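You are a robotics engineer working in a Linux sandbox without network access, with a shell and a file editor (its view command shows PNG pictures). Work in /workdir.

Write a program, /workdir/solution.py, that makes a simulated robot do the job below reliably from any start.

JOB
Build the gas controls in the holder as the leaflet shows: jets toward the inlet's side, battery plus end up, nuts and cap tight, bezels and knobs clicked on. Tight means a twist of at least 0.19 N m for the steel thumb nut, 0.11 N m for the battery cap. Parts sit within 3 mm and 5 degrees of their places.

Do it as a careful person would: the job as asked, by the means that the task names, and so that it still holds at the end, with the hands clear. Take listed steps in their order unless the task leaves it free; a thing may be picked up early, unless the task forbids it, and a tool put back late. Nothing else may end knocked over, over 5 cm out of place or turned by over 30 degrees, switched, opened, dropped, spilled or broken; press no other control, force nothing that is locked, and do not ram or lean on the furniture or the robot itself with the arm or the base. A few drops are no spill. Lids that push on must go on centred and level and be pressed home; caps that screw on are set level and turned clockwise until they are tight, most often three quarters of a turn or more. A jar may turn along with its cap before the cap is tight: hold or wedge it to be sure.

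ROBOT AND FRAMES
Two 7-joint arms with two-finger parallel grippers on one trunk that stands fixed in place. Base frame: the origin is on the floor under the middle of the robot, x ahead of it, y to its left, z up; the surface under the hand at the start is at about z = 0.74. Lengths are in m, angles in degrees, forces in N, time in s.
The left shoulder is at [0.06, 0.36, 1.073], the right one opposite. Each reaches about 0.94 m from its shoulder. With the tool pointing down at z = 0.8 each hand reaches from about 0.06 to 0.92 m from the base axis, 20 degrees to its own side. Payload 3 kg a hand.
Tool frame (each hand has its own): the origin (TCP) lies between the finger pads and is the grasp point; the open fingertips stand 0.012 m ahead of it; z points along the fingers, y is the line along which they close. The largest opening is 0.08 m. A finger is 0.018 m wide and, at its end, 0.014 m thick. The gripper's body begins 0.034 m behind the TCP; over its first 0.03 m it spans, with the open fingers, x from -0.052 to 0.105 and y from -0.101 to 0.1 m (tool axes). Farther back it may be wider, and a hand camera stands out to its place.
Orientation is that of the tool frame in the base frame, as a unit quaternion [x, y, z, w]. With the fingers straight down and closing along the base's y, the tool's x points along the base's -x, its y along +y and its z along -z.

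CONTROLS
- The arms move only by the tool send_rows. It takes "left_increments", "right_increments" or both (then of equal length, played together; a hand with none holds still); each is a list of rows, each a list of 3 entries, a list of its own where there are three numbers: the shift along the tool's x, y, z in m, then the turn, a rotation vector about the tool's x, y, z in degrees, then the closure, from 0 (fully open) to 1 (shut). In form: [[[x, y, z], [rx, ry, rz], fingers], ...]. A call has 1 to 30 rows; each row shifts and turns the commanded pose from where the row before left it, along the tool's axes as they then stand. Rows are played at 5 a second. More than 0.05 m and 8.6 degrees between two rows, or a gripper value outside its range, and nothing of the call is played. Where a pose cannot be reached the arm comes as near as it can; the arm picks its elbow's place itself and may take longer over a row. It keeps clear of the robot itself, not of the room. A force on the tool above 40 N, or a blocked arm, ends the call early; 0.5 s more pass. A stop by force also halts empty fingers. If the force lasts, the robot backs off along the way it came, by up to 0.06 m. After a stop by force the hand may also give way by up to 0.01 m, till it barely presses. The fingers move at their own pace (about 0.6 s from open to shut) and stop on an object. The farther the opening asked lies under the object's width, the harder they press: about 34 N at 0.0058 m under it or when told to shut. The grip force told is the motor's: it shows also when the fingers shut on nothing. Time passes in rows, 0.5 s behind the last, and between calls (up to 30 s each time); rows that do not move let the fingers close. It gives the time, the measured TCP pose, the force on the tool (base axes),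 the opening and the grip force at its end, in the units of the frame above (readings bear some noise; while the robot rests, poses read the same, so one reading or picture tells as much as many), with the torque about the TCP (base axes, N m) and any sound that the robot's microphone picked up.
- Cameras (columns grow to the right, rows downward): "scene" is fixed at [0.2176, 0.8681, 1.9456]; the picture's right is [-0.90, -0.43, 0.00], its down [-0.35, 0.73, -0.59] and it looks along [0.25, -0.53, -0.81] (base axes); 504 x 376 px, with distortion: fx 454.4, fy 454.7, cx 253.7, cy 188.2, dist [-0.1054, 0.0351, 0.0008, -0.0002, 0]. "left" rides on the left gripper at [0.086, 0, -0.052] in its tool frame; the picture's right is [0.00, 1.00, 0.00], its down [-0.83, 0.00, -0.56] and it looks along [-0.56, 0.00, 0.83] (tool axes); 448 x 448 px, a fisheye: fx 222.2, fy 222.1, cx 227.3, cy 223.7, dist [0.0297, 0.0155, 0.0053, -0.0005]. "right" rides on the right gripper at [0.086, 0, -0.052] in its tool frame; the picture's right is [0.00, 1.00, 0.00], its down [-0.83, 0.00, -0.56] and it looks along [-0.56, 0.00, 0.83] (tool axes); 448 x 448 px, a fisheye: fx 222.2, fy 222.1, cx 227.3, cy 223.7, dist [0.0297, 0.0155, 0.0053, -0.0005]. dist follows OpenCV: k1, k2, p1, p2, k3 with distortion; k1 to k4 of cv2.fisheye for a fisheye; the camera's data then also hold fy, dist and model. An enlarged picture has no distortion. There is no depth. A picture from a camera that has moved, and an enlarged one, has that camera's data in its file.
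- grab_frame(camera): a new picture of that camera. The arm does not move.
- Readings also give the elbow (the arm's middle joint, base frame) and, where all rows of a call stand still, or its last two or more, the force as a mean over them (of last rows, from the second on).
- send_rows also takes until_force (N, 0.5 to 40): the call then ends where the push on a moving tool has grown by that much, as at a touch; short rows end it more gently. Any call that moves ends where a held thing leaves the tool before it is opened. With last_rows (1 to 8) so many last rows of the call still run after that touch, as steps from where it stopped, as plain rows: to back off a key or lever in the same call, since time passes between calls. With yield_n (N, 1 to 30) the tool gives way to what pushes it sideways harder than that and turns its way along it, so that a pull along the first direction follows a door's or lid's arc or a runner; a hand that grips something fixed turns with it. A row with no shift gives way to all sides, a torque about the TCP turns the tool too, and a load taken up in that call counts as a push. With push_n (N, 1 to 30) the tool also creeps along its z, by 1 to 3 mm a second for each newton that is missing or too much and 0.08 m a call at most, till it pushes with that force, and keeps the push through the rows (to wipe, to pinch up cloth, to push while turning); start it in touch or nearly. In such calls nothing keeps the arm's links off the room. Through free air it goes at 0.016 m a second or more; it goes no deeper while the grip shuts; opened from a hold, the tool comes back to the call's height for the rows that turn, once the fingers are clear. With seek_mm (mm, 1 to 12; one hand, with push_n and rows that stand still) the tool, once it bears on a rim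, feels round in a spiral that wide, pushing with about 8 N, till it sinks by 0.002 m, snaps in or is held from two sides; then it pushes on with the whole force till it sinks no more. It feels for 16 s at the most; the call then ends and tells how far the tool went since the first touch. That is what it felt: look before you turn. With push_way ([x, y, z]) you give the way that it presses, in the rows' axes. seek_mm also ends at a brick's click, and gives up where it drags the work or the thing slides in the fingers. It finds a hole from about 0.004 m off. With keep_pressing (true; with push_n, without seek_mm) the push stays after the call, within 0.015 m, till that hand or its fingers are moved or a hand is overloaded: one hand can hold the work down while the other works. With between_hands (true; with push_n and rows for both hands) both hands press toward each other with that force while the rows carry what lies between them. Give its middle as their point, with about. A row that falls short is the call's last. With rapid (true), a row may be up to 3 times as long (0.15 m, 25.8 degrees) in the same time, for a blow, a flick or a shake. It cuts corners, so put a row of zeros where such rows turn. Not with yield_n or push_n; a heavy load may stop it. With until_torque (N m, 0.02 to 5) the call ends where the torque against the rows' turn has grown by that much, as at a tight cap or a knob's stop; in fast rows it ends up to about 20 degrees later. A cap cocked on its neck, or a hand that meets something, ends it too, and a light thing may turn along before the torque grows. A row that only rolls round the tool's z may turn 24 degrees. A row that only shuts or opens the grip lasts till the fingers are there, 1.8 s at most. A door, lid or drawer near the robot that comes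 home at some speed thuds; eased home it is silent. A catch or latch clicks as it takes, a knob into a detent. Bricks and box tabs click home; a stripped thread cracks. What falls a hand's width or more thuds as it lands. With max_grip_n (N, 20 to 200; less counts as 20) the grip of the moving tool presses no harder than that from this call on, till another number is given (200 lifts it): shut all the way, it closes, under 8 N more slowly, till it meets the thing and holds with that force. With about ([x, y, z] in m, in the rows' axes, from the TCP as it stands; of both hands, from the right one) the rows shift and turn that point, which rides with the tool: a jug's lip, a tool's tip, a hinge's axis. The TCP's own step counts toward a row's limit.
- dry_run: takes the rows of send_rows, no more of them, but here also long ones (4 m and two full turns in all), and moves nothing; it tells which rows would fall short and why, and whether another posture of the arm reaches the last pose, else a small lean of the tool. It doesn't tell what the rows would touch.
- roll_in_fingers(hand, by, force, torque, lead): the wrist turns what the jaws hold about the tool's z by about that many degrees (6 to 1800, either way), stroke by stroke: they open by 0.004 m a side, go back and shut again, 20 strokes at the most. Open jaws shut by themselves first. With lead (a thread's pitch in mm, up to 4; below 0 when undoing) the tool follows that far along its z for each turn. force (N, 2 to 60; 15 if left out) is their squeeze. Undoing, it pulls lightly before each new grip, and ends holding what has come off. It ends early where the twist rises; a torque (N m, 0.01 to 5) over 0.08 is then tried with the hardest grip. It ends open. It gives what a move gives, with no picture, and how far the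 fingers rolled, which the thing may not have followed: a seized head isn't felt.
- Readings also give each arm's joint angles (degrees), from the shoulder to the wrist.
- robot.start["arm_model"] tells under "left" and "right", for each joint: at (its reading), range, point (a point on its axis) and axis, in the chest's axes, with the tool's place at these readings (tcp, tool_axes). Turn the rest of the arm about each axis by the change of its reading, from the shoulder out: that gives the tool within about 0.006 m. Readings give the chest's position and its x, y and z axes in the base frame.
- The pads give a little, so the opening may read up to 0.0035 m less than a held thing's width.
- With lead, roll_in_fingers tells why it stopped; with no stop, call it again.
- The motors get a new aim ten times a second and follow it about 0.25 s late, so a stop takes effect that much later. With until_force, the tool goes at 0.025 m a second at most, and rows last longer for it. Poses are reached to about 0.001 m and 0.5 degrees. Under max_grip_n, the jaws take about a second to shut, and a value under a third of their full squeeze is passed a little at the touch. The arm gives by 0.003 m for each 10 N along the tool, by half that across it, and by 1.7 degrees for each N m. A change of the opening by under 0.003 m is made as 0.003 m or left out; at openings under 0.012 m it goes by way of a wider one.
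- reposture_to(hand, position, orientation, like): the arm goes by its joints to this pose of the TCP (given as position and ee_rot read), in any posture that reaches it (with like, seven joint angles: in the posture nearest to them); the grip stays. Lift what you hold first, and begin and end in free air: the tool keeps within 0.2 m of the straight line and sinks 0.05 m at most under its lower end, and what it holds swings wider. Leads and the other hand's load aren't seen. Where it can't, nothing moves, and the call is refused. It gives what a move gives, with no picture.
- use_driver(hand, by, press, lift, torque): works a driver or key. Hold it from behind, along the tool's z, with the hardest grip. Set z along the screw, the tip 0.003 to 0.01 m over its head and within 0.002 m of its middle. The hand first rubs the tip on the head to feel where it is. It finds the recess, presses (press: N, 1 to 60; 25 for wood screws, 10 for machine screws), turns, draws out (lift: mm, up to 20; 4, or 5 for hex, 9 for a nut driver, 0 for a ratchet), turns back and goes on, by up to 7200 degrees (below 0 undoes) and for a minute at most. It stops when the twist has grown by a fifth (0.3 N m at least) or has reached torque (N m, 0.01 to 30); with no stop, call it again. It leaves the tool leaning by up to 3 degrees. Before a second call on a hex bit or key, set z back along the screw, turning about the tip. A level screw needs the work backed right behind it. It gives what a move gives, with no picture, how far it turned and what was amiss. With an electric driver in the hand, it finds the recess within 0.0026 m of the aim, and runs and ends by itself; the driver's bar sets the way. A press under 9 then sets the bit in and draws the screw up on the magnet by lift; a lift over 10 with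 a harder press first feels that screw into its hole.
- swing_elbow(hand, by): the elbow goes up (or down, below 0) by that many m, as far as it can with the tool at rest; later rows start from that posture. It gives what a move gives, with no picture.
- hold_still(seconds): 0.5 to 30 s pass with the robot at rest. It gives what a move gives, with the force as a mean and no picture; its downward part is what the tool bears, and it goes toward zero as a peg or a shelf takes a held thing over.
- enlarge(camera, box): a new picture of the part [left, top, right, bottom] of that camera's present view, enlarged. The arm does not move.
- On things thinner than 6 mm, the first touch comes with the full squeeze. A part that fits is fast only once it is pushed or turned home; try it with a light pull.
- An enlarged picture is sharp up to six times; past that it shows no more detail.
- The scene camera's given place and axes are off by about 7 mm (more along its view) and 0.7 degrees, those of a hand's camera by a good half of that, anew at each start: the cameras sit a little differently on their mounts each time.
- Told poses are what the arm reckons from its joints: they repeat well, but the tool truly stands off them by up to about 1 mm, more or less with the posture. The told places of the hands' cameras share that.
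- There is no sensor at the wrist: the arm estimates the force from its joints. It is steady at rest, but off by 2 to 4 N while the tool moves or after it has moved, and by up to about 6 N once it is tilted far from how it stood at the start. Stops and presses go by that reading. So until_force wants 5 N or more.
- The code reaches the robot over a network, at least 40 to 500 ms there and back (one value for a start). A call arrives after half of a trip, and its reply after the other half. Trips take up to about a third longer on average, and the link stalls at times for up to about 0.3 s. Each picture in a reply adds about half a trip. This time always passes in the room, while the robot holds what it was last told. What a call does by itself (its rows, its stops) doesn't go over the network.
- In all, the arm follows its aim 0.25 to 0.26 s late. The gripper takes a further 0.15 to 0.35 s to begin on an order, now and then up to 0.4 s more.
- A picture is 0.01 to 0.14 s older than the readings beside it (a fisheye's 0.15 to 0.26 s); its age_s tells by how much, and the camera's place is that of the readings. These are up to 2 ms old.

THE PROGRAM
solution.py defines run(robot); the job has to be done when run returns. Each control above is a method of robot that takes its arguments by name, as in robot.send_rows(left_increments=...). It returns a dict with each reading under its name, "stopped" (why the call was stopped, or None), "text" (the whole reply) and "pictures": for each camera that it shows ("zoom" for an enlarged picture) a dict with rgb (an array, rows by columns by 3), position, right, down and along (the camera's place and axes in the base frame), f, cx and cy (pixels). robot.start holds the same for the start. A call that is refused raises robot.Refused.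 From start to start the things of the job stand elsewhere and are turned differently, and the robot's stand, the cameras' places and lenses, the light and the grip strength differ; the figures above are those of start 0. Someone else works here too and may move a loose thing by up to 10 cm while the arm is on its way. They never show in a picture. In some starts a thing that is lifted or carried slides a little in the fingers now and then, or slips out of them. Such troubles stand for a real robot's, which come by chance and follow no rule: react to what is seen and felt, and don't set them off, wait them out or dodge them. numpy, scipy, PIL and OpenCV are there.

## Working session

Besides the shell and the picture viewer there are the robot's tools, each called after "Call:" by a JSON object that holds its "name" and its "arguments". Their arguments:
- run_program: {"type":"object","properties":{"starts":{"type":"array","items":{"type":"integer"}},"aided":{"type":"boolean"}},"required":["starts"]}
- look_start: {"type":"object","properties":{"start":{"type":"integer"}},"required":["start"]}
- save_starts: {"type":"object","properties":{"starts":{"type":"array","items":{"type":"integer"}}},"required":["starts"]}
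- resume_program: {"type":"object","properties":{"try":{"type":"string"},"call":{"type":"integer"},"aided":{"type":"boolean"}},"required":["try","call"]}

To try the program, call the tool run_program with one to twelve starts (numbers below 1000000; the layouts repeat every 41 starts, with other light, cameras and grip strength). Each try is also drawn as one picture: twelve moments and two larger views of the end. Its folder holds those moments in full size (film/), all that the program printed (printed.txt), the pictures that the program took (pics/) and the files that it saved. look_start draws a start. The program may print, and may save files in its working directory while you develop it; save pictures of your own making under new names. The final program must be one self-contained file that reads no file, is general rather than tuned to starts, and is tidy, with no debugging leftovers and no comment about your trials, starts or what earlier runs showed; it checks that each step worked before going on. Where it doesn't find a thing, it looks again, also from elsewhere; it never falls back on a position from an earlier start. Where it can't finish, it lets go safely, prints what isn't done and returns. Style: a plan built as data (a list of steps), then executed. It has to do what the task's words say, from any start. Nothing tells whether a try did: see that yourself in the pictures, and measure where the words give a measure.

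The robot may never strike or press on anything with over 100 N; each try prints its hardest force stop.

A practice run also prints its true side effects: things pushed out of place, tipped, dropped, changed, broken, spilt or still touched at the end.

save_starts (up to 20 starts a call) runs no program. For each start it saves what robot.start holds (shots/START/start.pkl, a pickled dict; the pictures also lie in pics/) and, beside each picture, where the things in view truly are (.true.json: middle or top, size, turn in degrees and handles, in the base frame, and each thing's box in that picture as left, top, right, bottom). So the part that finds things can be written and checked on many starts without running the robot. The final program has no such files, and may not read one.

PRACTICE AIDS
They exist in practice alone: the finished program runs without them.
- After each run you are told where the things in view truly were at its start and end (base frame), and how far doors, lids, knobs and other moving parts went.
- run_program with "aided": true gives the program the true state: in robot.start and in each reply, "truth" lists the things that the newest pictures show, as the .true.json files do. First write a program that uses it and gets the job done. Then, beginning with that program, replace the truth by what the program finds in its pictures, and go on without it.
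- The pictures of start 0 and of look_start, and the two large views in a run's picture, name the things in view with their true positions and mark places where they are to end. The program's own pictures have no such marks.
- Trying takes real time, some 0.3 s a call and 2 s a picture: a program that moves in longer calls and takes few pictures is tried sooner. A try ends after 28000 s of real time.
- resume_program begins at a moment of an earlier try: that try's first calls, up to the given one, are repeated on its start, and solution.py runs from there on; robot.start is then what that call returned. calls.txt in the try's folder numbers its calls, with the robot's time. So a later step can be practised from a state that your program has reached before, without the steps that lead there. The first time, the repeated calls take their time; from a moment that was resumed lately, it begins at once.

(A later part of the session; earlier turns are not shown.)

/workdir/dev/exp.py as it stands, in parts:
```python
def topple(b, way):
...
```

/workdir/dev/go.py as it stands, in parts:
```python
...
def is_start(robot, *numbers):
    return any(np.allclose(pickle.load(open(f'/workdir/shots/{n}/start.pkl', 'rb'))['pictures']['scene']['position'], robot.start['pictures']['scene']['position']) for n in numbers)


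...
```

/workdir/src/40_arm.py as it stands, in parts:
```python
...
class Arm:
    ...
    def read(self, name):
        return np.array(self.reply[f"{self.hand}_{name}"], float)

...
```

```bash
cd /workdir && ls && cat mkgo build && cat dev/exp.py && cat dev/go.py && wc -l src/*.py
```

```text
__pycache__
build
dev
dv.py
mkgo
mm.py
mont.py
ms.py
om.py
pics
py
runs
shots
solution.py
src
start0
stats.py
sub.py
truth.py
v
#!/bin/bash
# [DROP=p SEED=n] mkgo [RESUME tuple] [UPTO] [MORE]
cd /workdir; echo -e "\nRESUME = ${1:-None}; UPTO = ${2:-99}; MORE = ${3:-0}; DROP = ${DROP:-0}; SEED = ${SEED:-0}" > dev/_cfg.py; ./build dev/rec.py dev/trace.py dev/_cfg.py dev/exp.py dev/go.py
#!/bin/bash
cd /workdir; cat src/*.py "$@" > solution.py; python3 -m py_compile solution.py && wc -l solution.py


def topple(b, way):
    A = 55 if way > 0 else 70
    bar = b.spares(MANIFOLD)[0]; transfers = []
    def motion(a): return shift(0, 0, 6 * MM + (0.022 * abs(a) / 85 if way < 0 else 0)) @ about(apply(bar.at, 0.01 * UP), turn(bar.at[:3, 0], way * a))
    for arm in b.arms:
        for hold in reachable_holds(arm, Thing(BY_A_STUD, bar.at), np.arange(-55, 56, 5.0)):
            hold.thing, tool = bar, motion(A) @ bar.at @ hold.tool
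            if angle_between(tool[:3, 2], -UP) < 56 and over_table(tool, 0.02) > 0.002 and (way > 0 or hold.tool[0, 3] < 0): transfers.append(Transfer(arm, hold, tool, hold.cost))
    t = cheapest(transfers, b.others(bar), lambda t: hand_cost(t.arm, t.tool, 0.02, b.others(bar)))
    trace('relocate', t); tool = b.grip(t.arm, t.hold)
    print('topple', t.arm.follow([motion(a) @ tool for a in np.linspace(0, A, 28)]))
    b.let_go(t.arm, 0.02); bar.at = motion(A) @ bar.at; b.lose(bar)


def perch(b, kind, carrier, place):
    for thing in sorted(b.spares(kind), key=lambda t: t.tilt):
        t = plan_taking(b.arms, thing, 0, b.others(thing))
        if t:
            at = carrier.at @ pose(np.array(place) * MM); at = pose(at[:3, 3], thing.at[:3, :3])
            trace('relocate', t); b.take(t.arm, t.hold); b.put_down(t.arm, at, at); print('PERCHED', kind.name, thing.middle)
            if thing in b.things: b.lose(thing)
            print('missing', [k.name for k in b.missing(SMALL_PARTS)], [t.middle for t in b.spares(kind)])
            return


def experiment(b, robot):
    if is_start(robot, 8, 14):
        print('FLIP', any(flip_down(b, t) for t in b.spares(BEZEL) if t.tilt < 10))
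        for t in b.spares(BEZEL):
            if t.tilt > 135: print('FLIP BACK', b.relocate(t), [round(t.tilt) for t in b.spares(BEZEL)])
    if is_start(robot, 17, 21): topple(b, 1)
    if is_start(robot, 25, 28): topple(b, -1)
    if is_start(robot, 22): perch(b, NUT, b.spares(STRIP)[0], (10, 5, 20.6))
    if is_start(robot, 7): perch(b, BEZEL, b.spares(STRIP)[0], (-60, 0, 20.6))


def stress(b, robot):
    """dev: lets go of carried parts at random places, to practise the recovery"""
    rng = np.random.default_rng(int(abs(robot.start['right_position'][0] * 1e4) + abs(robot.start['pictures']['scene']['rgb'][::9, ::9].astype(int).sum()) + SEED))
    done = Counter()
    def hook(arm):
        move = arm.move
        def moved(*goals, **k):
            h = arm.held
            if h and not getattr(h, 'flown', 0) and (len(goals) >= 3):
                h.flown = 1; p = DROP * (h.thing.kind is not MANIFOLD)
                if rng.random() < p and done[b.step.name] < 1:
                    done[b.step.name] += 1
                    poses = arm.path(goals, 0.04); cut = int(len(poses) * rng.random() ** 0.45)
                    if cut > 22: arm.follow(poses[:cut - 20]); poses = poses[cut - 20:]; cut = 20
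                    batch = (poses + poses[-1:] * 8)[:cut + 3]; batch += batch[-1:] * 3; rows = arm.rows(batch)
                    for row in rows[f'{arm.hand}_increments'][max(cut - 1, 0):]: row[2] = float(np.clip(1 - (h.width + 0.016) / OPEN, 0, 1))
                    arm.reply = arm.call('send_rows', **rows); arm.aim = arm.measured; arm.opening = min(h.width + 0.016, OPEN)
                    r = robot.grab_frame(camera='scene')
                    print(robot.n, 'DROP', h.thing.kind.name, (apply(inverse(b.holder.at), arm.aim[:3, 3]) * 1000).round())
                    raise Trouble('test drop')
            return move(*goals, **k)
        arm.move = moved
    for arm in b.arms: hook(arm)


def is_start(robot, *numbers):
    return any(np.allclose(pickle.load(open(f'/workdir/shots/{n}/start.pkl', 'rb'))['pictures']['scene']['position'], robot.start['pictures']['scene']['position']) for n in numbers)


def flip_down(b, thing):
    src = open('/workdir/src/70_skills.py').read(); src = src[src.index('    def turn_over'):src.index('    def drag(')]
    src = src.replace('thing, 180, others', 'thing, 0, others').replace('rest, 0, others', 'rest, 180, others').replace('pose(spot)', 'pose(spot + thing.shape.high[2] * UP) @ turn("x", 180)')
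    space = dict(globals()); exec('if 1:\n' + src, space); return space['turn_over'](b, thing)


def run(robot):
    if RESUME: robot, b = restore(robot, *RESUME, Builder)
    else: robot = Rec(robot); b = Builder(robot)
    DEV['rec'] = robot; DEV['more'] = MORE; DEV['troubles'] = []
    if RESUME and os.path.exists('/workdir/dev/fix.py'): exec(open('/workdir/dev/fix.py').read(), globals(), locals())
    out = sys.stdout; sys.stdout = open('full.txt', 'w', buffering=1)
    def guarded(f):
        def g(*a):
            try: return f(*a)
            except Trouble as t:
                DEV['troubles'].append(f'{robot.n} {a[0].name if a else ""}: {str(t)[:90]}'); print(robot.n, 'TROUBLE', [f.name for f in traceback.extract_tb(t.__traceback__)][1:])
                if len(DEV['troubles']) - DEV['base'] >= 8: raise SystemError('too many troubles')
                raise
        return g
    b.advance = guarded(b.advance); b.empty_hands = guarded(b.empty_hands); DEV['base'] = 0
    if DROP: stress(b, robot)
    try:
        if not RESUME:
            assert b.survey(); print('missing', [k.name for k in b.missing(list(LARGE_THINGS) + list(SMALL_PARTS))])
            for t in b.things: print(t.kind.name, t.middle.round(4), 'tilt %.0f yaw %.0f' % (t.tilt, heading(t.at[:3, 0])))
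        trace('mark', b)
        if MORE == 2 and not RESUME:
            try: experiment(b, robot)
            except Trouble as t: print('EXPERIMENT TROUBLE', t); traceback.print_exc(file=sys.stdout)
        for step in PLAN[:UPTO]:
            if step.name not in b.built:
                DEV['base'] = len(DEV['troubles'])
                if step.name == 'bezel 2' and is_start(robot, 8, 14, 17):
                    try: print('FLIP', any(flip_down(b, t) for t in b.spares(BEZEL) if t.tilt < 10))
                    except Trouble as t: print('FLIP TROUBLE', t)
                if not b.carry_out(step):
                    print('FAILED', step.name, file=out)
                    if not (DROP and PLAN.index(step) > 8): break
                trace('mark', b)
        b.withdraw()
    except Exception: traceback.print_exc(file=sys.stdout); traceback.print_exc(limit=-1, file=out)
    sys.stdout = out
    print('built', len(b.built), 'real %.0f' % (time.time() - robot.t0), '; '.join(t for t in DEV['troubles'] if 'test drop' not in t)); robot.save()
   220 src/10_geometry.py
   210 src/20_models.py
   183 src/30_vision.py
   248 src/35_search.py
   250 src/40_arm.py
   435 src/50_planning.py
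   196 src/60_bench.py
   267 src/70_skills.py
   284 src/80_build.py
  2293 total
```

```bash
cd /workdir && python3 - <<'E'
s=open('dev/exp.py').read()
i=s.index('    if is_start(robot, 17, 21)')
s=s[:i]+"    if is_start(robot, 21, 22, 7, 25, 28): topple(b, 1)\n"
open('dev/exp.py','w').write(s)
E
./mkgo None 1 2; ls shots | tr '\n' ' '
```

```text
2509 solution.py
0 1 10 11 12 13 14 15 16 17 18 19 2 20 21 22 23 24 25 26 27 28 29 3 4 5 6 7 8 9 
```

Call:
{"name": "run_program", "arguments": {"starts": [8,14,21,22,7,25]}}

```text
start 8: the program ran to its end; ended at 586 s after 248 calls; force stops 0; side effects: none; picture: runs/034_start8/film.png
truly, at the start (base frame, m): gas manifold middle [0.74, 0.007, 0.774], turned -95.0 degrees; control strip middle [0.83, 0.018, 0.762], turned 90.0 degrees; gas valve middle [0.587, 0.099, 0.779], turned -105.0 degrees; gas valve middle [0.746, 0.471, 0.779], turned -4.0 degrees; gas valve middle [0.55, 0.305, 0.779], turned -25.0 degrees; white spacer middle [0.818, 0.297, 0.747], turned 91.0 degrees; white spacer middle [0.535, 0.176, 0.758], turned -89.0 degrees; teal battery middle [0.583, -0.566, 0.765], turned 87.0 degrees; black bezel middle [0.55, 0.025, 0.747], turned -46.0 degrees; small silver knob middle [0.542, -0.18, 0.753], turned 150.0 degrees; black bezel middle [0.547, -0.383, 0.747], turned -49.0 degrees; small silver knob middle [0.855, -0.24, 0.753], turned -179.0 degrees; black bezel middle [0.604, -0.259, 0.761], turned 98.0 degrees; small silver knob middle [0.705, -0.482, 0.76], turned -162.0 degrees; steel thumb nut middle [0.645, -0.061, 0.759], turned 48.0 degrees; steel thumb nut middle [0.826, 0.428, 0.747], turned -123.0 degrees
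truly, at the end (base frame, m): gas manifold middle [0.651, -0.012, 0.801], turned -90.0 degrees; control strip middle [0.83, 0.018, 0.762], turned 90.0 degrees; gas valve middle [0.587, 0.099, 0.779], turned -105.0 degrees; gas valve middle [0.746, 0.471, 0.779], turned -4.0 degrees; gas valve middle [0.55, 0.305, 0.779], turned -25.0 degrees; white spacer middle [0.818, 0.297, 0.747], turned 91.0 degrees; white spacer middle [0.535, 0.176, 0.758], turned -89.0 degrees; teal battery middle [0.583, -0.566, 0.765], turned 87.0 degrees; black bezel middle [0.429, 0.119, 0.747], turned 135.0 degrees; small silver knob middle [0.542, -0.18, 0.753], turned 150.0 degrees; black bezel middle [0.547, -0.383, 0.747], turned -49.0 degrees; small silver knob middle [0.855, -0.24, 0.753], turned -179.0 degrees; black bezel middle [0.604, -0.259, 0.761], turned 98.0 degrees; small silver knob middle [0.705, -0.482, 0.76], turned -162.0 degrees; steel thumb nut middle [0.429, -0.033, 0.747], turned 46.0 degrees; steel thumb nut middle [0.826, 0.428, 0.747], turned -123.0 degrees
built 1 real 587

start 14: the program ran to its end; ended at 547 s after 236 calls; force stops 0; side effects: none; picture: runs/034_start14/film.png
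truly, at the start (base frame, m): gas manifold middle [0.704, -0.052, 0.774], turned -90.0 degrees; control strip middle [0.776, -0.013, 0.762], turned -91.0 degrees; gas valve middle [0.514, 0.214, 0.793], turned -158.0 degrees; gas valve middle [0.653, 0.316, 0.793], turned -29.0 degrees; gas valve middle [0.501, -0.037, 0.779], turned 152.0 degrees; white spacer middle [0.645, 0.428, 0.758], turned 15.0 degrees; white spacer middle [0.629, 0.379, 0.772], turned 35.0 degrees; teal battery middle [0.892, -0.261, 0.765], turned 18.0 degrees; black bezel middle [0.501, -0.512, 0.747], turned 81.0 degrees; small silver knob middle [0.801, -0.409, 0.753], turned 7.0 degrees; black bezel middle [0.739, -0.286, 0.761], turned -94.0 degrees; small silver knob middle [0.727, -0.547, 0.753], turned 46.0 degrees; black bezel middle [0.519, -0.419, 0.747], turned -4.0 degrees; small silver knob middle [0.654, -0.568, 0.753], turned -101.0 degrees; steel thumb nut middle [0.792, 0.289, 0.747], turned 109.0 degrees; steel thumb nut middle [0.582, -0.03, 0.759], turned 48.0 degrees
truly, at the end (base frame, m): gas manifold middle [0.601, -0.063, 0.801], turned -90.0 degrees; control strip middle [0.776, -0.013, 0.762], turned -91.0 degrees; gas valve middle [0.514, 0.214, 0.793], turned -158.0 degrees; gas valve middle [0.653, 0.316, 0.793], turned -29.0 degrees; gas valve middle [0.501, -0.037, 0.779], turned 152.0 degrees; white spacer middle [0.645, 0.428, 0.758], turned 15.0 degrees; white spacer middle [0.629, 0.379, 0.772], turned 35.0 degrees; teal battery middle [0.892, -0.261, 0.765], turned 18.0 degrees; black bezel middle [0.501, -0.512, 0.747], turned 81.0 degrees; small silver knob middle [0.801, -0.409, 0.753], turned 7.0 degrees; black bezel middle [0.739, -0.286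, 0.761], turned -94.0 degrees; small silver knob middle [0.727, -0.547, 0.753], turned 46.0 degrees; black bezel middle [0.415, 0.014, 0.747], turned -95.0 degrees; small silver knob middle [0.654, -0.568, 0.753], turned -101.0 degrees; steel thumb nut middle [0.792, 0.289, 0.747], turned 109.0 degrees; steel thumb nut middle [0.379, -0.142, 0.747], turned 29.0 degrees
built 1 real 576

start 21: the program ran to its end; ended at 657 s after 255 calls; force stops 0; side effects: none; picture: runs/034_start21/film.png
truly, at the start (base frame, m): gas manifold middle [0.621, 0.113, 0.774], turned -96.0 degrees; control strip middle [0.732, 0.069, 0.762], turned -87.0 degrees; gas valve middle [0.459, 0.392, 0.779], turned -150.0 degrees; gas valve middle [0.448, 0.156, 0.752], turned -11.0 degrees; gas valve middle [0.75, 0.482, 0.779], turned 144.0 degrees; white spacer middle [0.716, 0.444, 0.747], turned 96.0 degrees; white spacer middle [0.722, 0.297, 0.758], turned 91.0 degrees; teal battery middle [0.622, -0.428, 0.765], turned -17.0 degrees; black bezel middle [0.473, 0.081, 0.747], turned 74.0 degrees; small silver knob middle [0.737, -0.185, 0.753], turned -123.0 degrees; black bezel middle [0.526, -0.001, 0.759], turned 114.0 degrees; small silver knob middle [0.468, -0.213, 0.753], turned 164.0 degrees; black bezel middle [0.486, -0.348, 0.754], turned -63.0 degrees; small silver knob middle [0.697, -0.359, 0.767], turned -144.0 degrees; steel thumb nut middle [0.623, 0.376, 0.761], turned -77.0 degrees; steel thumb nut middle [0.437, 0.212, 0.747], turned 39.0 degrees
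truly, at the end (base frame, m): gas manifold middle [0.551, 0.086, 0.801], turned -90.0 degrees; control strip middle [0.732, 0.069, 0.762], turned -87.0 degrees; gas valve middle [0.459, 0.392, 0.779], turned -150.0 degrees; gas valve middle [0.448, 0.156, 0.752], turned -11.0 degrees; gas valve middle [0.75, 0.482, 0.779], turned 144.0 degrees; white spacer middle [0.716, 0.444, 0.747], turned 96.0 degrees; white spacer middle [0.722, 0.297, 0.758], turned 91.0 degrees; teal battery middle [0.622, -0.428, 0.765], turned -17.0 degrees; black bezel middle [0.473, 0.081, 0.747], turned 74.0 degrees; small silver knob middle [0.737, -0.185, 0.753], turned -123.0 degrees; black bezel middle [0.36, 0.098, 0.747], turned 143.0 degrees; small silver knob middle [0.468, -0.213, 0.753], turned 164.0 degrees; black bezel middle [0.486, -0.348, 0.754], turned -63.0 degrees; small silver knob middle [0.697, -0.359, 0.767], turned -144.0 degrees; steel thumb nut middle [0.623, 0.376, 0.761], turned -77.0 degrees; steel thumb nut middle [0.437, 0.212, 0.747], turned 39.0 degrees
built 1 real 741

start 22: the program ran to its end; ended at 605 s after 266 calls; force stops 0; side effects: none; picture: runs/034_start22/film.png
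truly, at the start (base frame, m): gas manifold middle [0.65, -0.058, 0.774], turned -89.0 degrees; control strip middle [0.747, -0.048, 0.762], turned -93.0 degrees; gas valve middle [0.587, 0.447, 0.779], turned 0.0 degrees; gas valve middle [0.549, -0.031, 0.791], turned 150.0 degrees; gas valve middle [0.468, 0.081, 0.779], turned 117.0 degrees; white spacer middle [0.454, 0.356, 0.772], turned -137.0 degrees; white spacer middle [0.665, 0.421, 0.758], turned 168.0 degrees; teal battery middle [0.336, -0.084, 0.765], turned -135.0 degrees; black bezel middle [0.481, -0.293, 0.751], turned 115.0 degrees; small silver knob middle [0.512, -0.125, 0.765], turned 21.0 degrees; black bezel middle [0.578, -0.571, 0.747], turned -43.0 degrees; small silver knob middle [0.472, -0.45, 0.761], turned -133.0 degrees; black bezel middle [0.696, -0.29, 0.761], turned -64.0 degrees; small silver knob middle [0.621, -0.348, 0.767], turned -118.0 degrees; steel thumb nut middle [0.369, 0.208, 0.752], turned 118.0 degrees; steel thumb nut middle [0.55, 0.175, 0.75], turned -152.0 degrees
truly, at the end (base frame, m): gas manifold middle [0.551, -0.063, 0.801], turned -90.0 degrees; control strip middle [0.747, -0.048, 0.762], turned -93.0 degrees; gas valve middle [0.587, 0.447, 0.779], turned 0.0 degrees; gas valve middle [0.36, 0.038, 0.779], turned 150.0 degrees; gas valve middle [0.468, 0.081, 0.779], turned 117.0 degrees; white spacer middle [0.454, 0.356, 0.772], turned -137.0 degrees; white spacer middle [0.665, 0.421, 0.758], turned 168.0 degrees; teal battery middle [0.336, -0.084, 0.765], turned -135.0 degrees; black bezel middle [0.481, -0.293, 0.751], turned 115.0 degrees; small silver knob middle [0.362, -0.203, 0.753], turned 16.0 degrees; black bezel middle [0.578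, -0.571, 0.747], turned -43.0 degrees; small silver knob middle [0.472, -0.45, 0.761], turned -133.0 degrees; black bezel middle [0.696, -0.29, 0.761], turned -64.0 degrees; small silver knob middle [0.621, -0.348, 0.767], turned -118.0 degrees; steel thumb nut middle [0.369, 0.208, 0.752], turned 118.0 degrees; steel thumb nut middle [0.55, 0.175, 0.75], turned -152.0 degrees
built 1 real 687

start 7: the program ran to its end; ended at 691 s after 305 calls; force stops 0; side effects: none; picture: runs/034_start7/film.png
truly, at the start (base frame, m): gas manifold middle [0.628, 0.174, 0.774], turned -86.0 degrees; control strip middle [0.724, 0.137, 0.762], turned -90.0 degrees; gas valve middle [0.577, 0.642, 0.752], turned -123.0 degrees; gas valve middle [0.727, 0.605, 0.779], turned -97.0 degrees; gas valve middle [0.743, 0.353, 0.771], turned -132.0 degrees; white spacer middle [0.53, 0.208, 0.77], turned -173.0 degrees; white spacer middle [0.57, 0.655, 0.758], turned -133.0 degrees; teal battery middle [0.794, -0.131, 0.765], turned -1.0 degrees; black bezel middle [0.559, -0.072, 0.761], turned 44.0 degrees; small silver knob middle [0.701, -0.089, 0.767], turned 124.0 degrees; black bezel middle [0.443, -0.135, 0.747], turned -69.0 degrees; small silver knob middle [0.626, -0.208, 0.767], turned 164.0 degrees; black bezel middle [0.522, 0.097, 0.759], turned -95.0 degrees; small silver knob middle [0.537, -0.254, 0.767], turned 39.0 degrees; steel thumb nut middle [0.488, 0.427, 0.747], turned -51.0 degrees; steel thumb nut middle [0.49, 0.363, 0.747], turned 146.0 degrees
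truly, at the end (base frame, m): gas manifold middle [0.551, 0.137, 0.801], turned -90.0 degrees; control strip middle [0.724, 0.137, 0.762], turned -90.0 degrees; gas valve middle [0.577, 0.642, 0.752], turned -123.0 degrees; gas valve middle [0.727, 0.605, 0.779], turned -97.0 degrees; gas valve middle [0.743, 0.353, 0.771], turned -132.0 degrees; white spacer middle [0.357, -0.002, 0.758], turned 148.0 degrees; white spacer middle [0.57, 0.655, 0.758], turned -133.0 degrees; teal battery middle [0.794, -0.131, 0.765], turned -1.0 degrees; black bezel middle [0.559, -0.072, 0.761], turned 44.0 degrees; small silver knob middle [0.701, -0.089, 0.767], turned 124.0 degrees; black bezel middle [0.443, -0.135, 0.747], turned -69.0 degrees; small silver knob middle [0.626, -0.208, 0.767], turned 164.0 degrees; black bezel middle [0.36, 0.177, 0.747], turned -79.0 degrees; small silver knob middle [0.537, -0.254, 0.767], turned 39.0 degrees; steel thumb nut middle [0.488, 0.427, 0.747], turned -51.0 degrees; steel thumb nut middle [0.49, 0.363, 0.747], turned 146.0 degrees
built 1 real 782 215 manifold: it slipped out of the right hand

start 25: the program ran to its end; ended at 766 s after 250 calls; force stops 0; side effects: none; picture: runs/034_start25/film.png
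truly, at the start (base frame, m): gas manifold middle [0.79, -0.013, 0.774], turned -93.0 degrees; control strip middle [0.892, -0.017, 0.762], turned -94.0 degrees; gas valve middle [0.61, 0.14, 0.779], turned -146.0 degrees; gas valve middle [0.62, 0.006, 0.779], turned 111.0 degrees; gas valve middle [0.636, 0.223, 0.793], turned -117.0 degrees; white spacer middle [0.877, 0.328, 0.758], turned -95.0 degrees; white spacer middle [0.682, 0.038, 0.77], turned -129.0 degrees; teal battery middle [0.591, -0.07, 0.765], turned -23.0 degrees; black bezel middle [0.599, -0.177, 0.747], turned 42.0 degrees; small silver knob middle [0.752, -0.221, 0.762], turned 18.0 degrees; black bezel middle [0.875, -0.397, 0.751], turned -27.0 degrees; small silver knob middle [0.619, -0.413, 0.753], turned 103.0 degrees; black bezel middle [0.904, -0.303, 0.747], turned 97.0 degrees; small silver knob middle [0.622, -0.306, 0.753], turned 4.0 degrees; steel thumb nut middle [0.734, 0.487, 0.747], turned 174.0 degrees; steel thumb nut middle [0.579, 0.277, 0.752], turned -88.0 degrees
truly, at the end (base frame, m): gas manifold middle [0.743, -0.01, 0.765], turned -90.0 degrees; control strip middle [0.892, -0.017, 0.762], turned -94.0 degrees; gas valve middle [0.61, 0.14, 0.779], turned -146.0 degrees; gas valve middle [0.62, 0.006, 0.779], turned 111.0 degrees; gas valve middle [0.636, 0.223, 0.793], turned -117.0 degrees; white spacer middle [0.877, 0.328, 0.758], turned -95.0 degrees; white spacer middle [0.48, -0.032, 0.758], turned -131.0 degrees; teal battery middle [0.591, -0.07, 0.765], turned -23.0 degrees; black bezel middle [0.599, -0.177, 0.747], turned 42.0 degrees; small silver knob middle [0.752, -0.221, 0.762], turned 18.0 degrees; black bezel middle [0.875, -0.397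, 0.751], turned -27.0 degrees; small silver knob middle [0.619, -0.413, 0.753], turned 103.0 degrees; black bezel middle [0.904, -0.303, 0.747], turned 97.0 degrees; small silver knob middle [0.622, -0.306, 0.753], turned 4.0 degrees; steel thumb nut middle [0.734, 0.487, 0.747], turned 174.0 degrees; steel thumb nut middle [0.579, 0.277, 0.752], turned -88.0 degrees
Traceback (most recent call last):
  File "solution.py", line 2107, in advance
    raise Trouble(f"no way to take a {step.kind.name} was found")
<run_path>.Trouble: no way to take a manifold was found

During handling of the above exception, another exception occurred:

Traceback (most recent call last):
  File "solution.py", line 2483, in g
    if len(DEV['troubles']) - DEV['base'] >= 8: raise SystemError('too many troubles')
                                                ^^^^^^^^^^^^^^^^^^^^^^^^^^^^^^^^^^^^^^
SystemError: too many troubles
built 0 real 966 176 manifold: no way to take a manifold was found; 187 manifold: no way to take a manifold was found; 198 manifold: no way to take a manifold was found; 209 manifold: no way to take a manifold was found; 219 manifold: no way to take a manifold was found; 228 manifold: no way to take a manifold was found; 239 manifold: no way to take a manifold was found; 250 manifold: no way to take a manifold was found
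```

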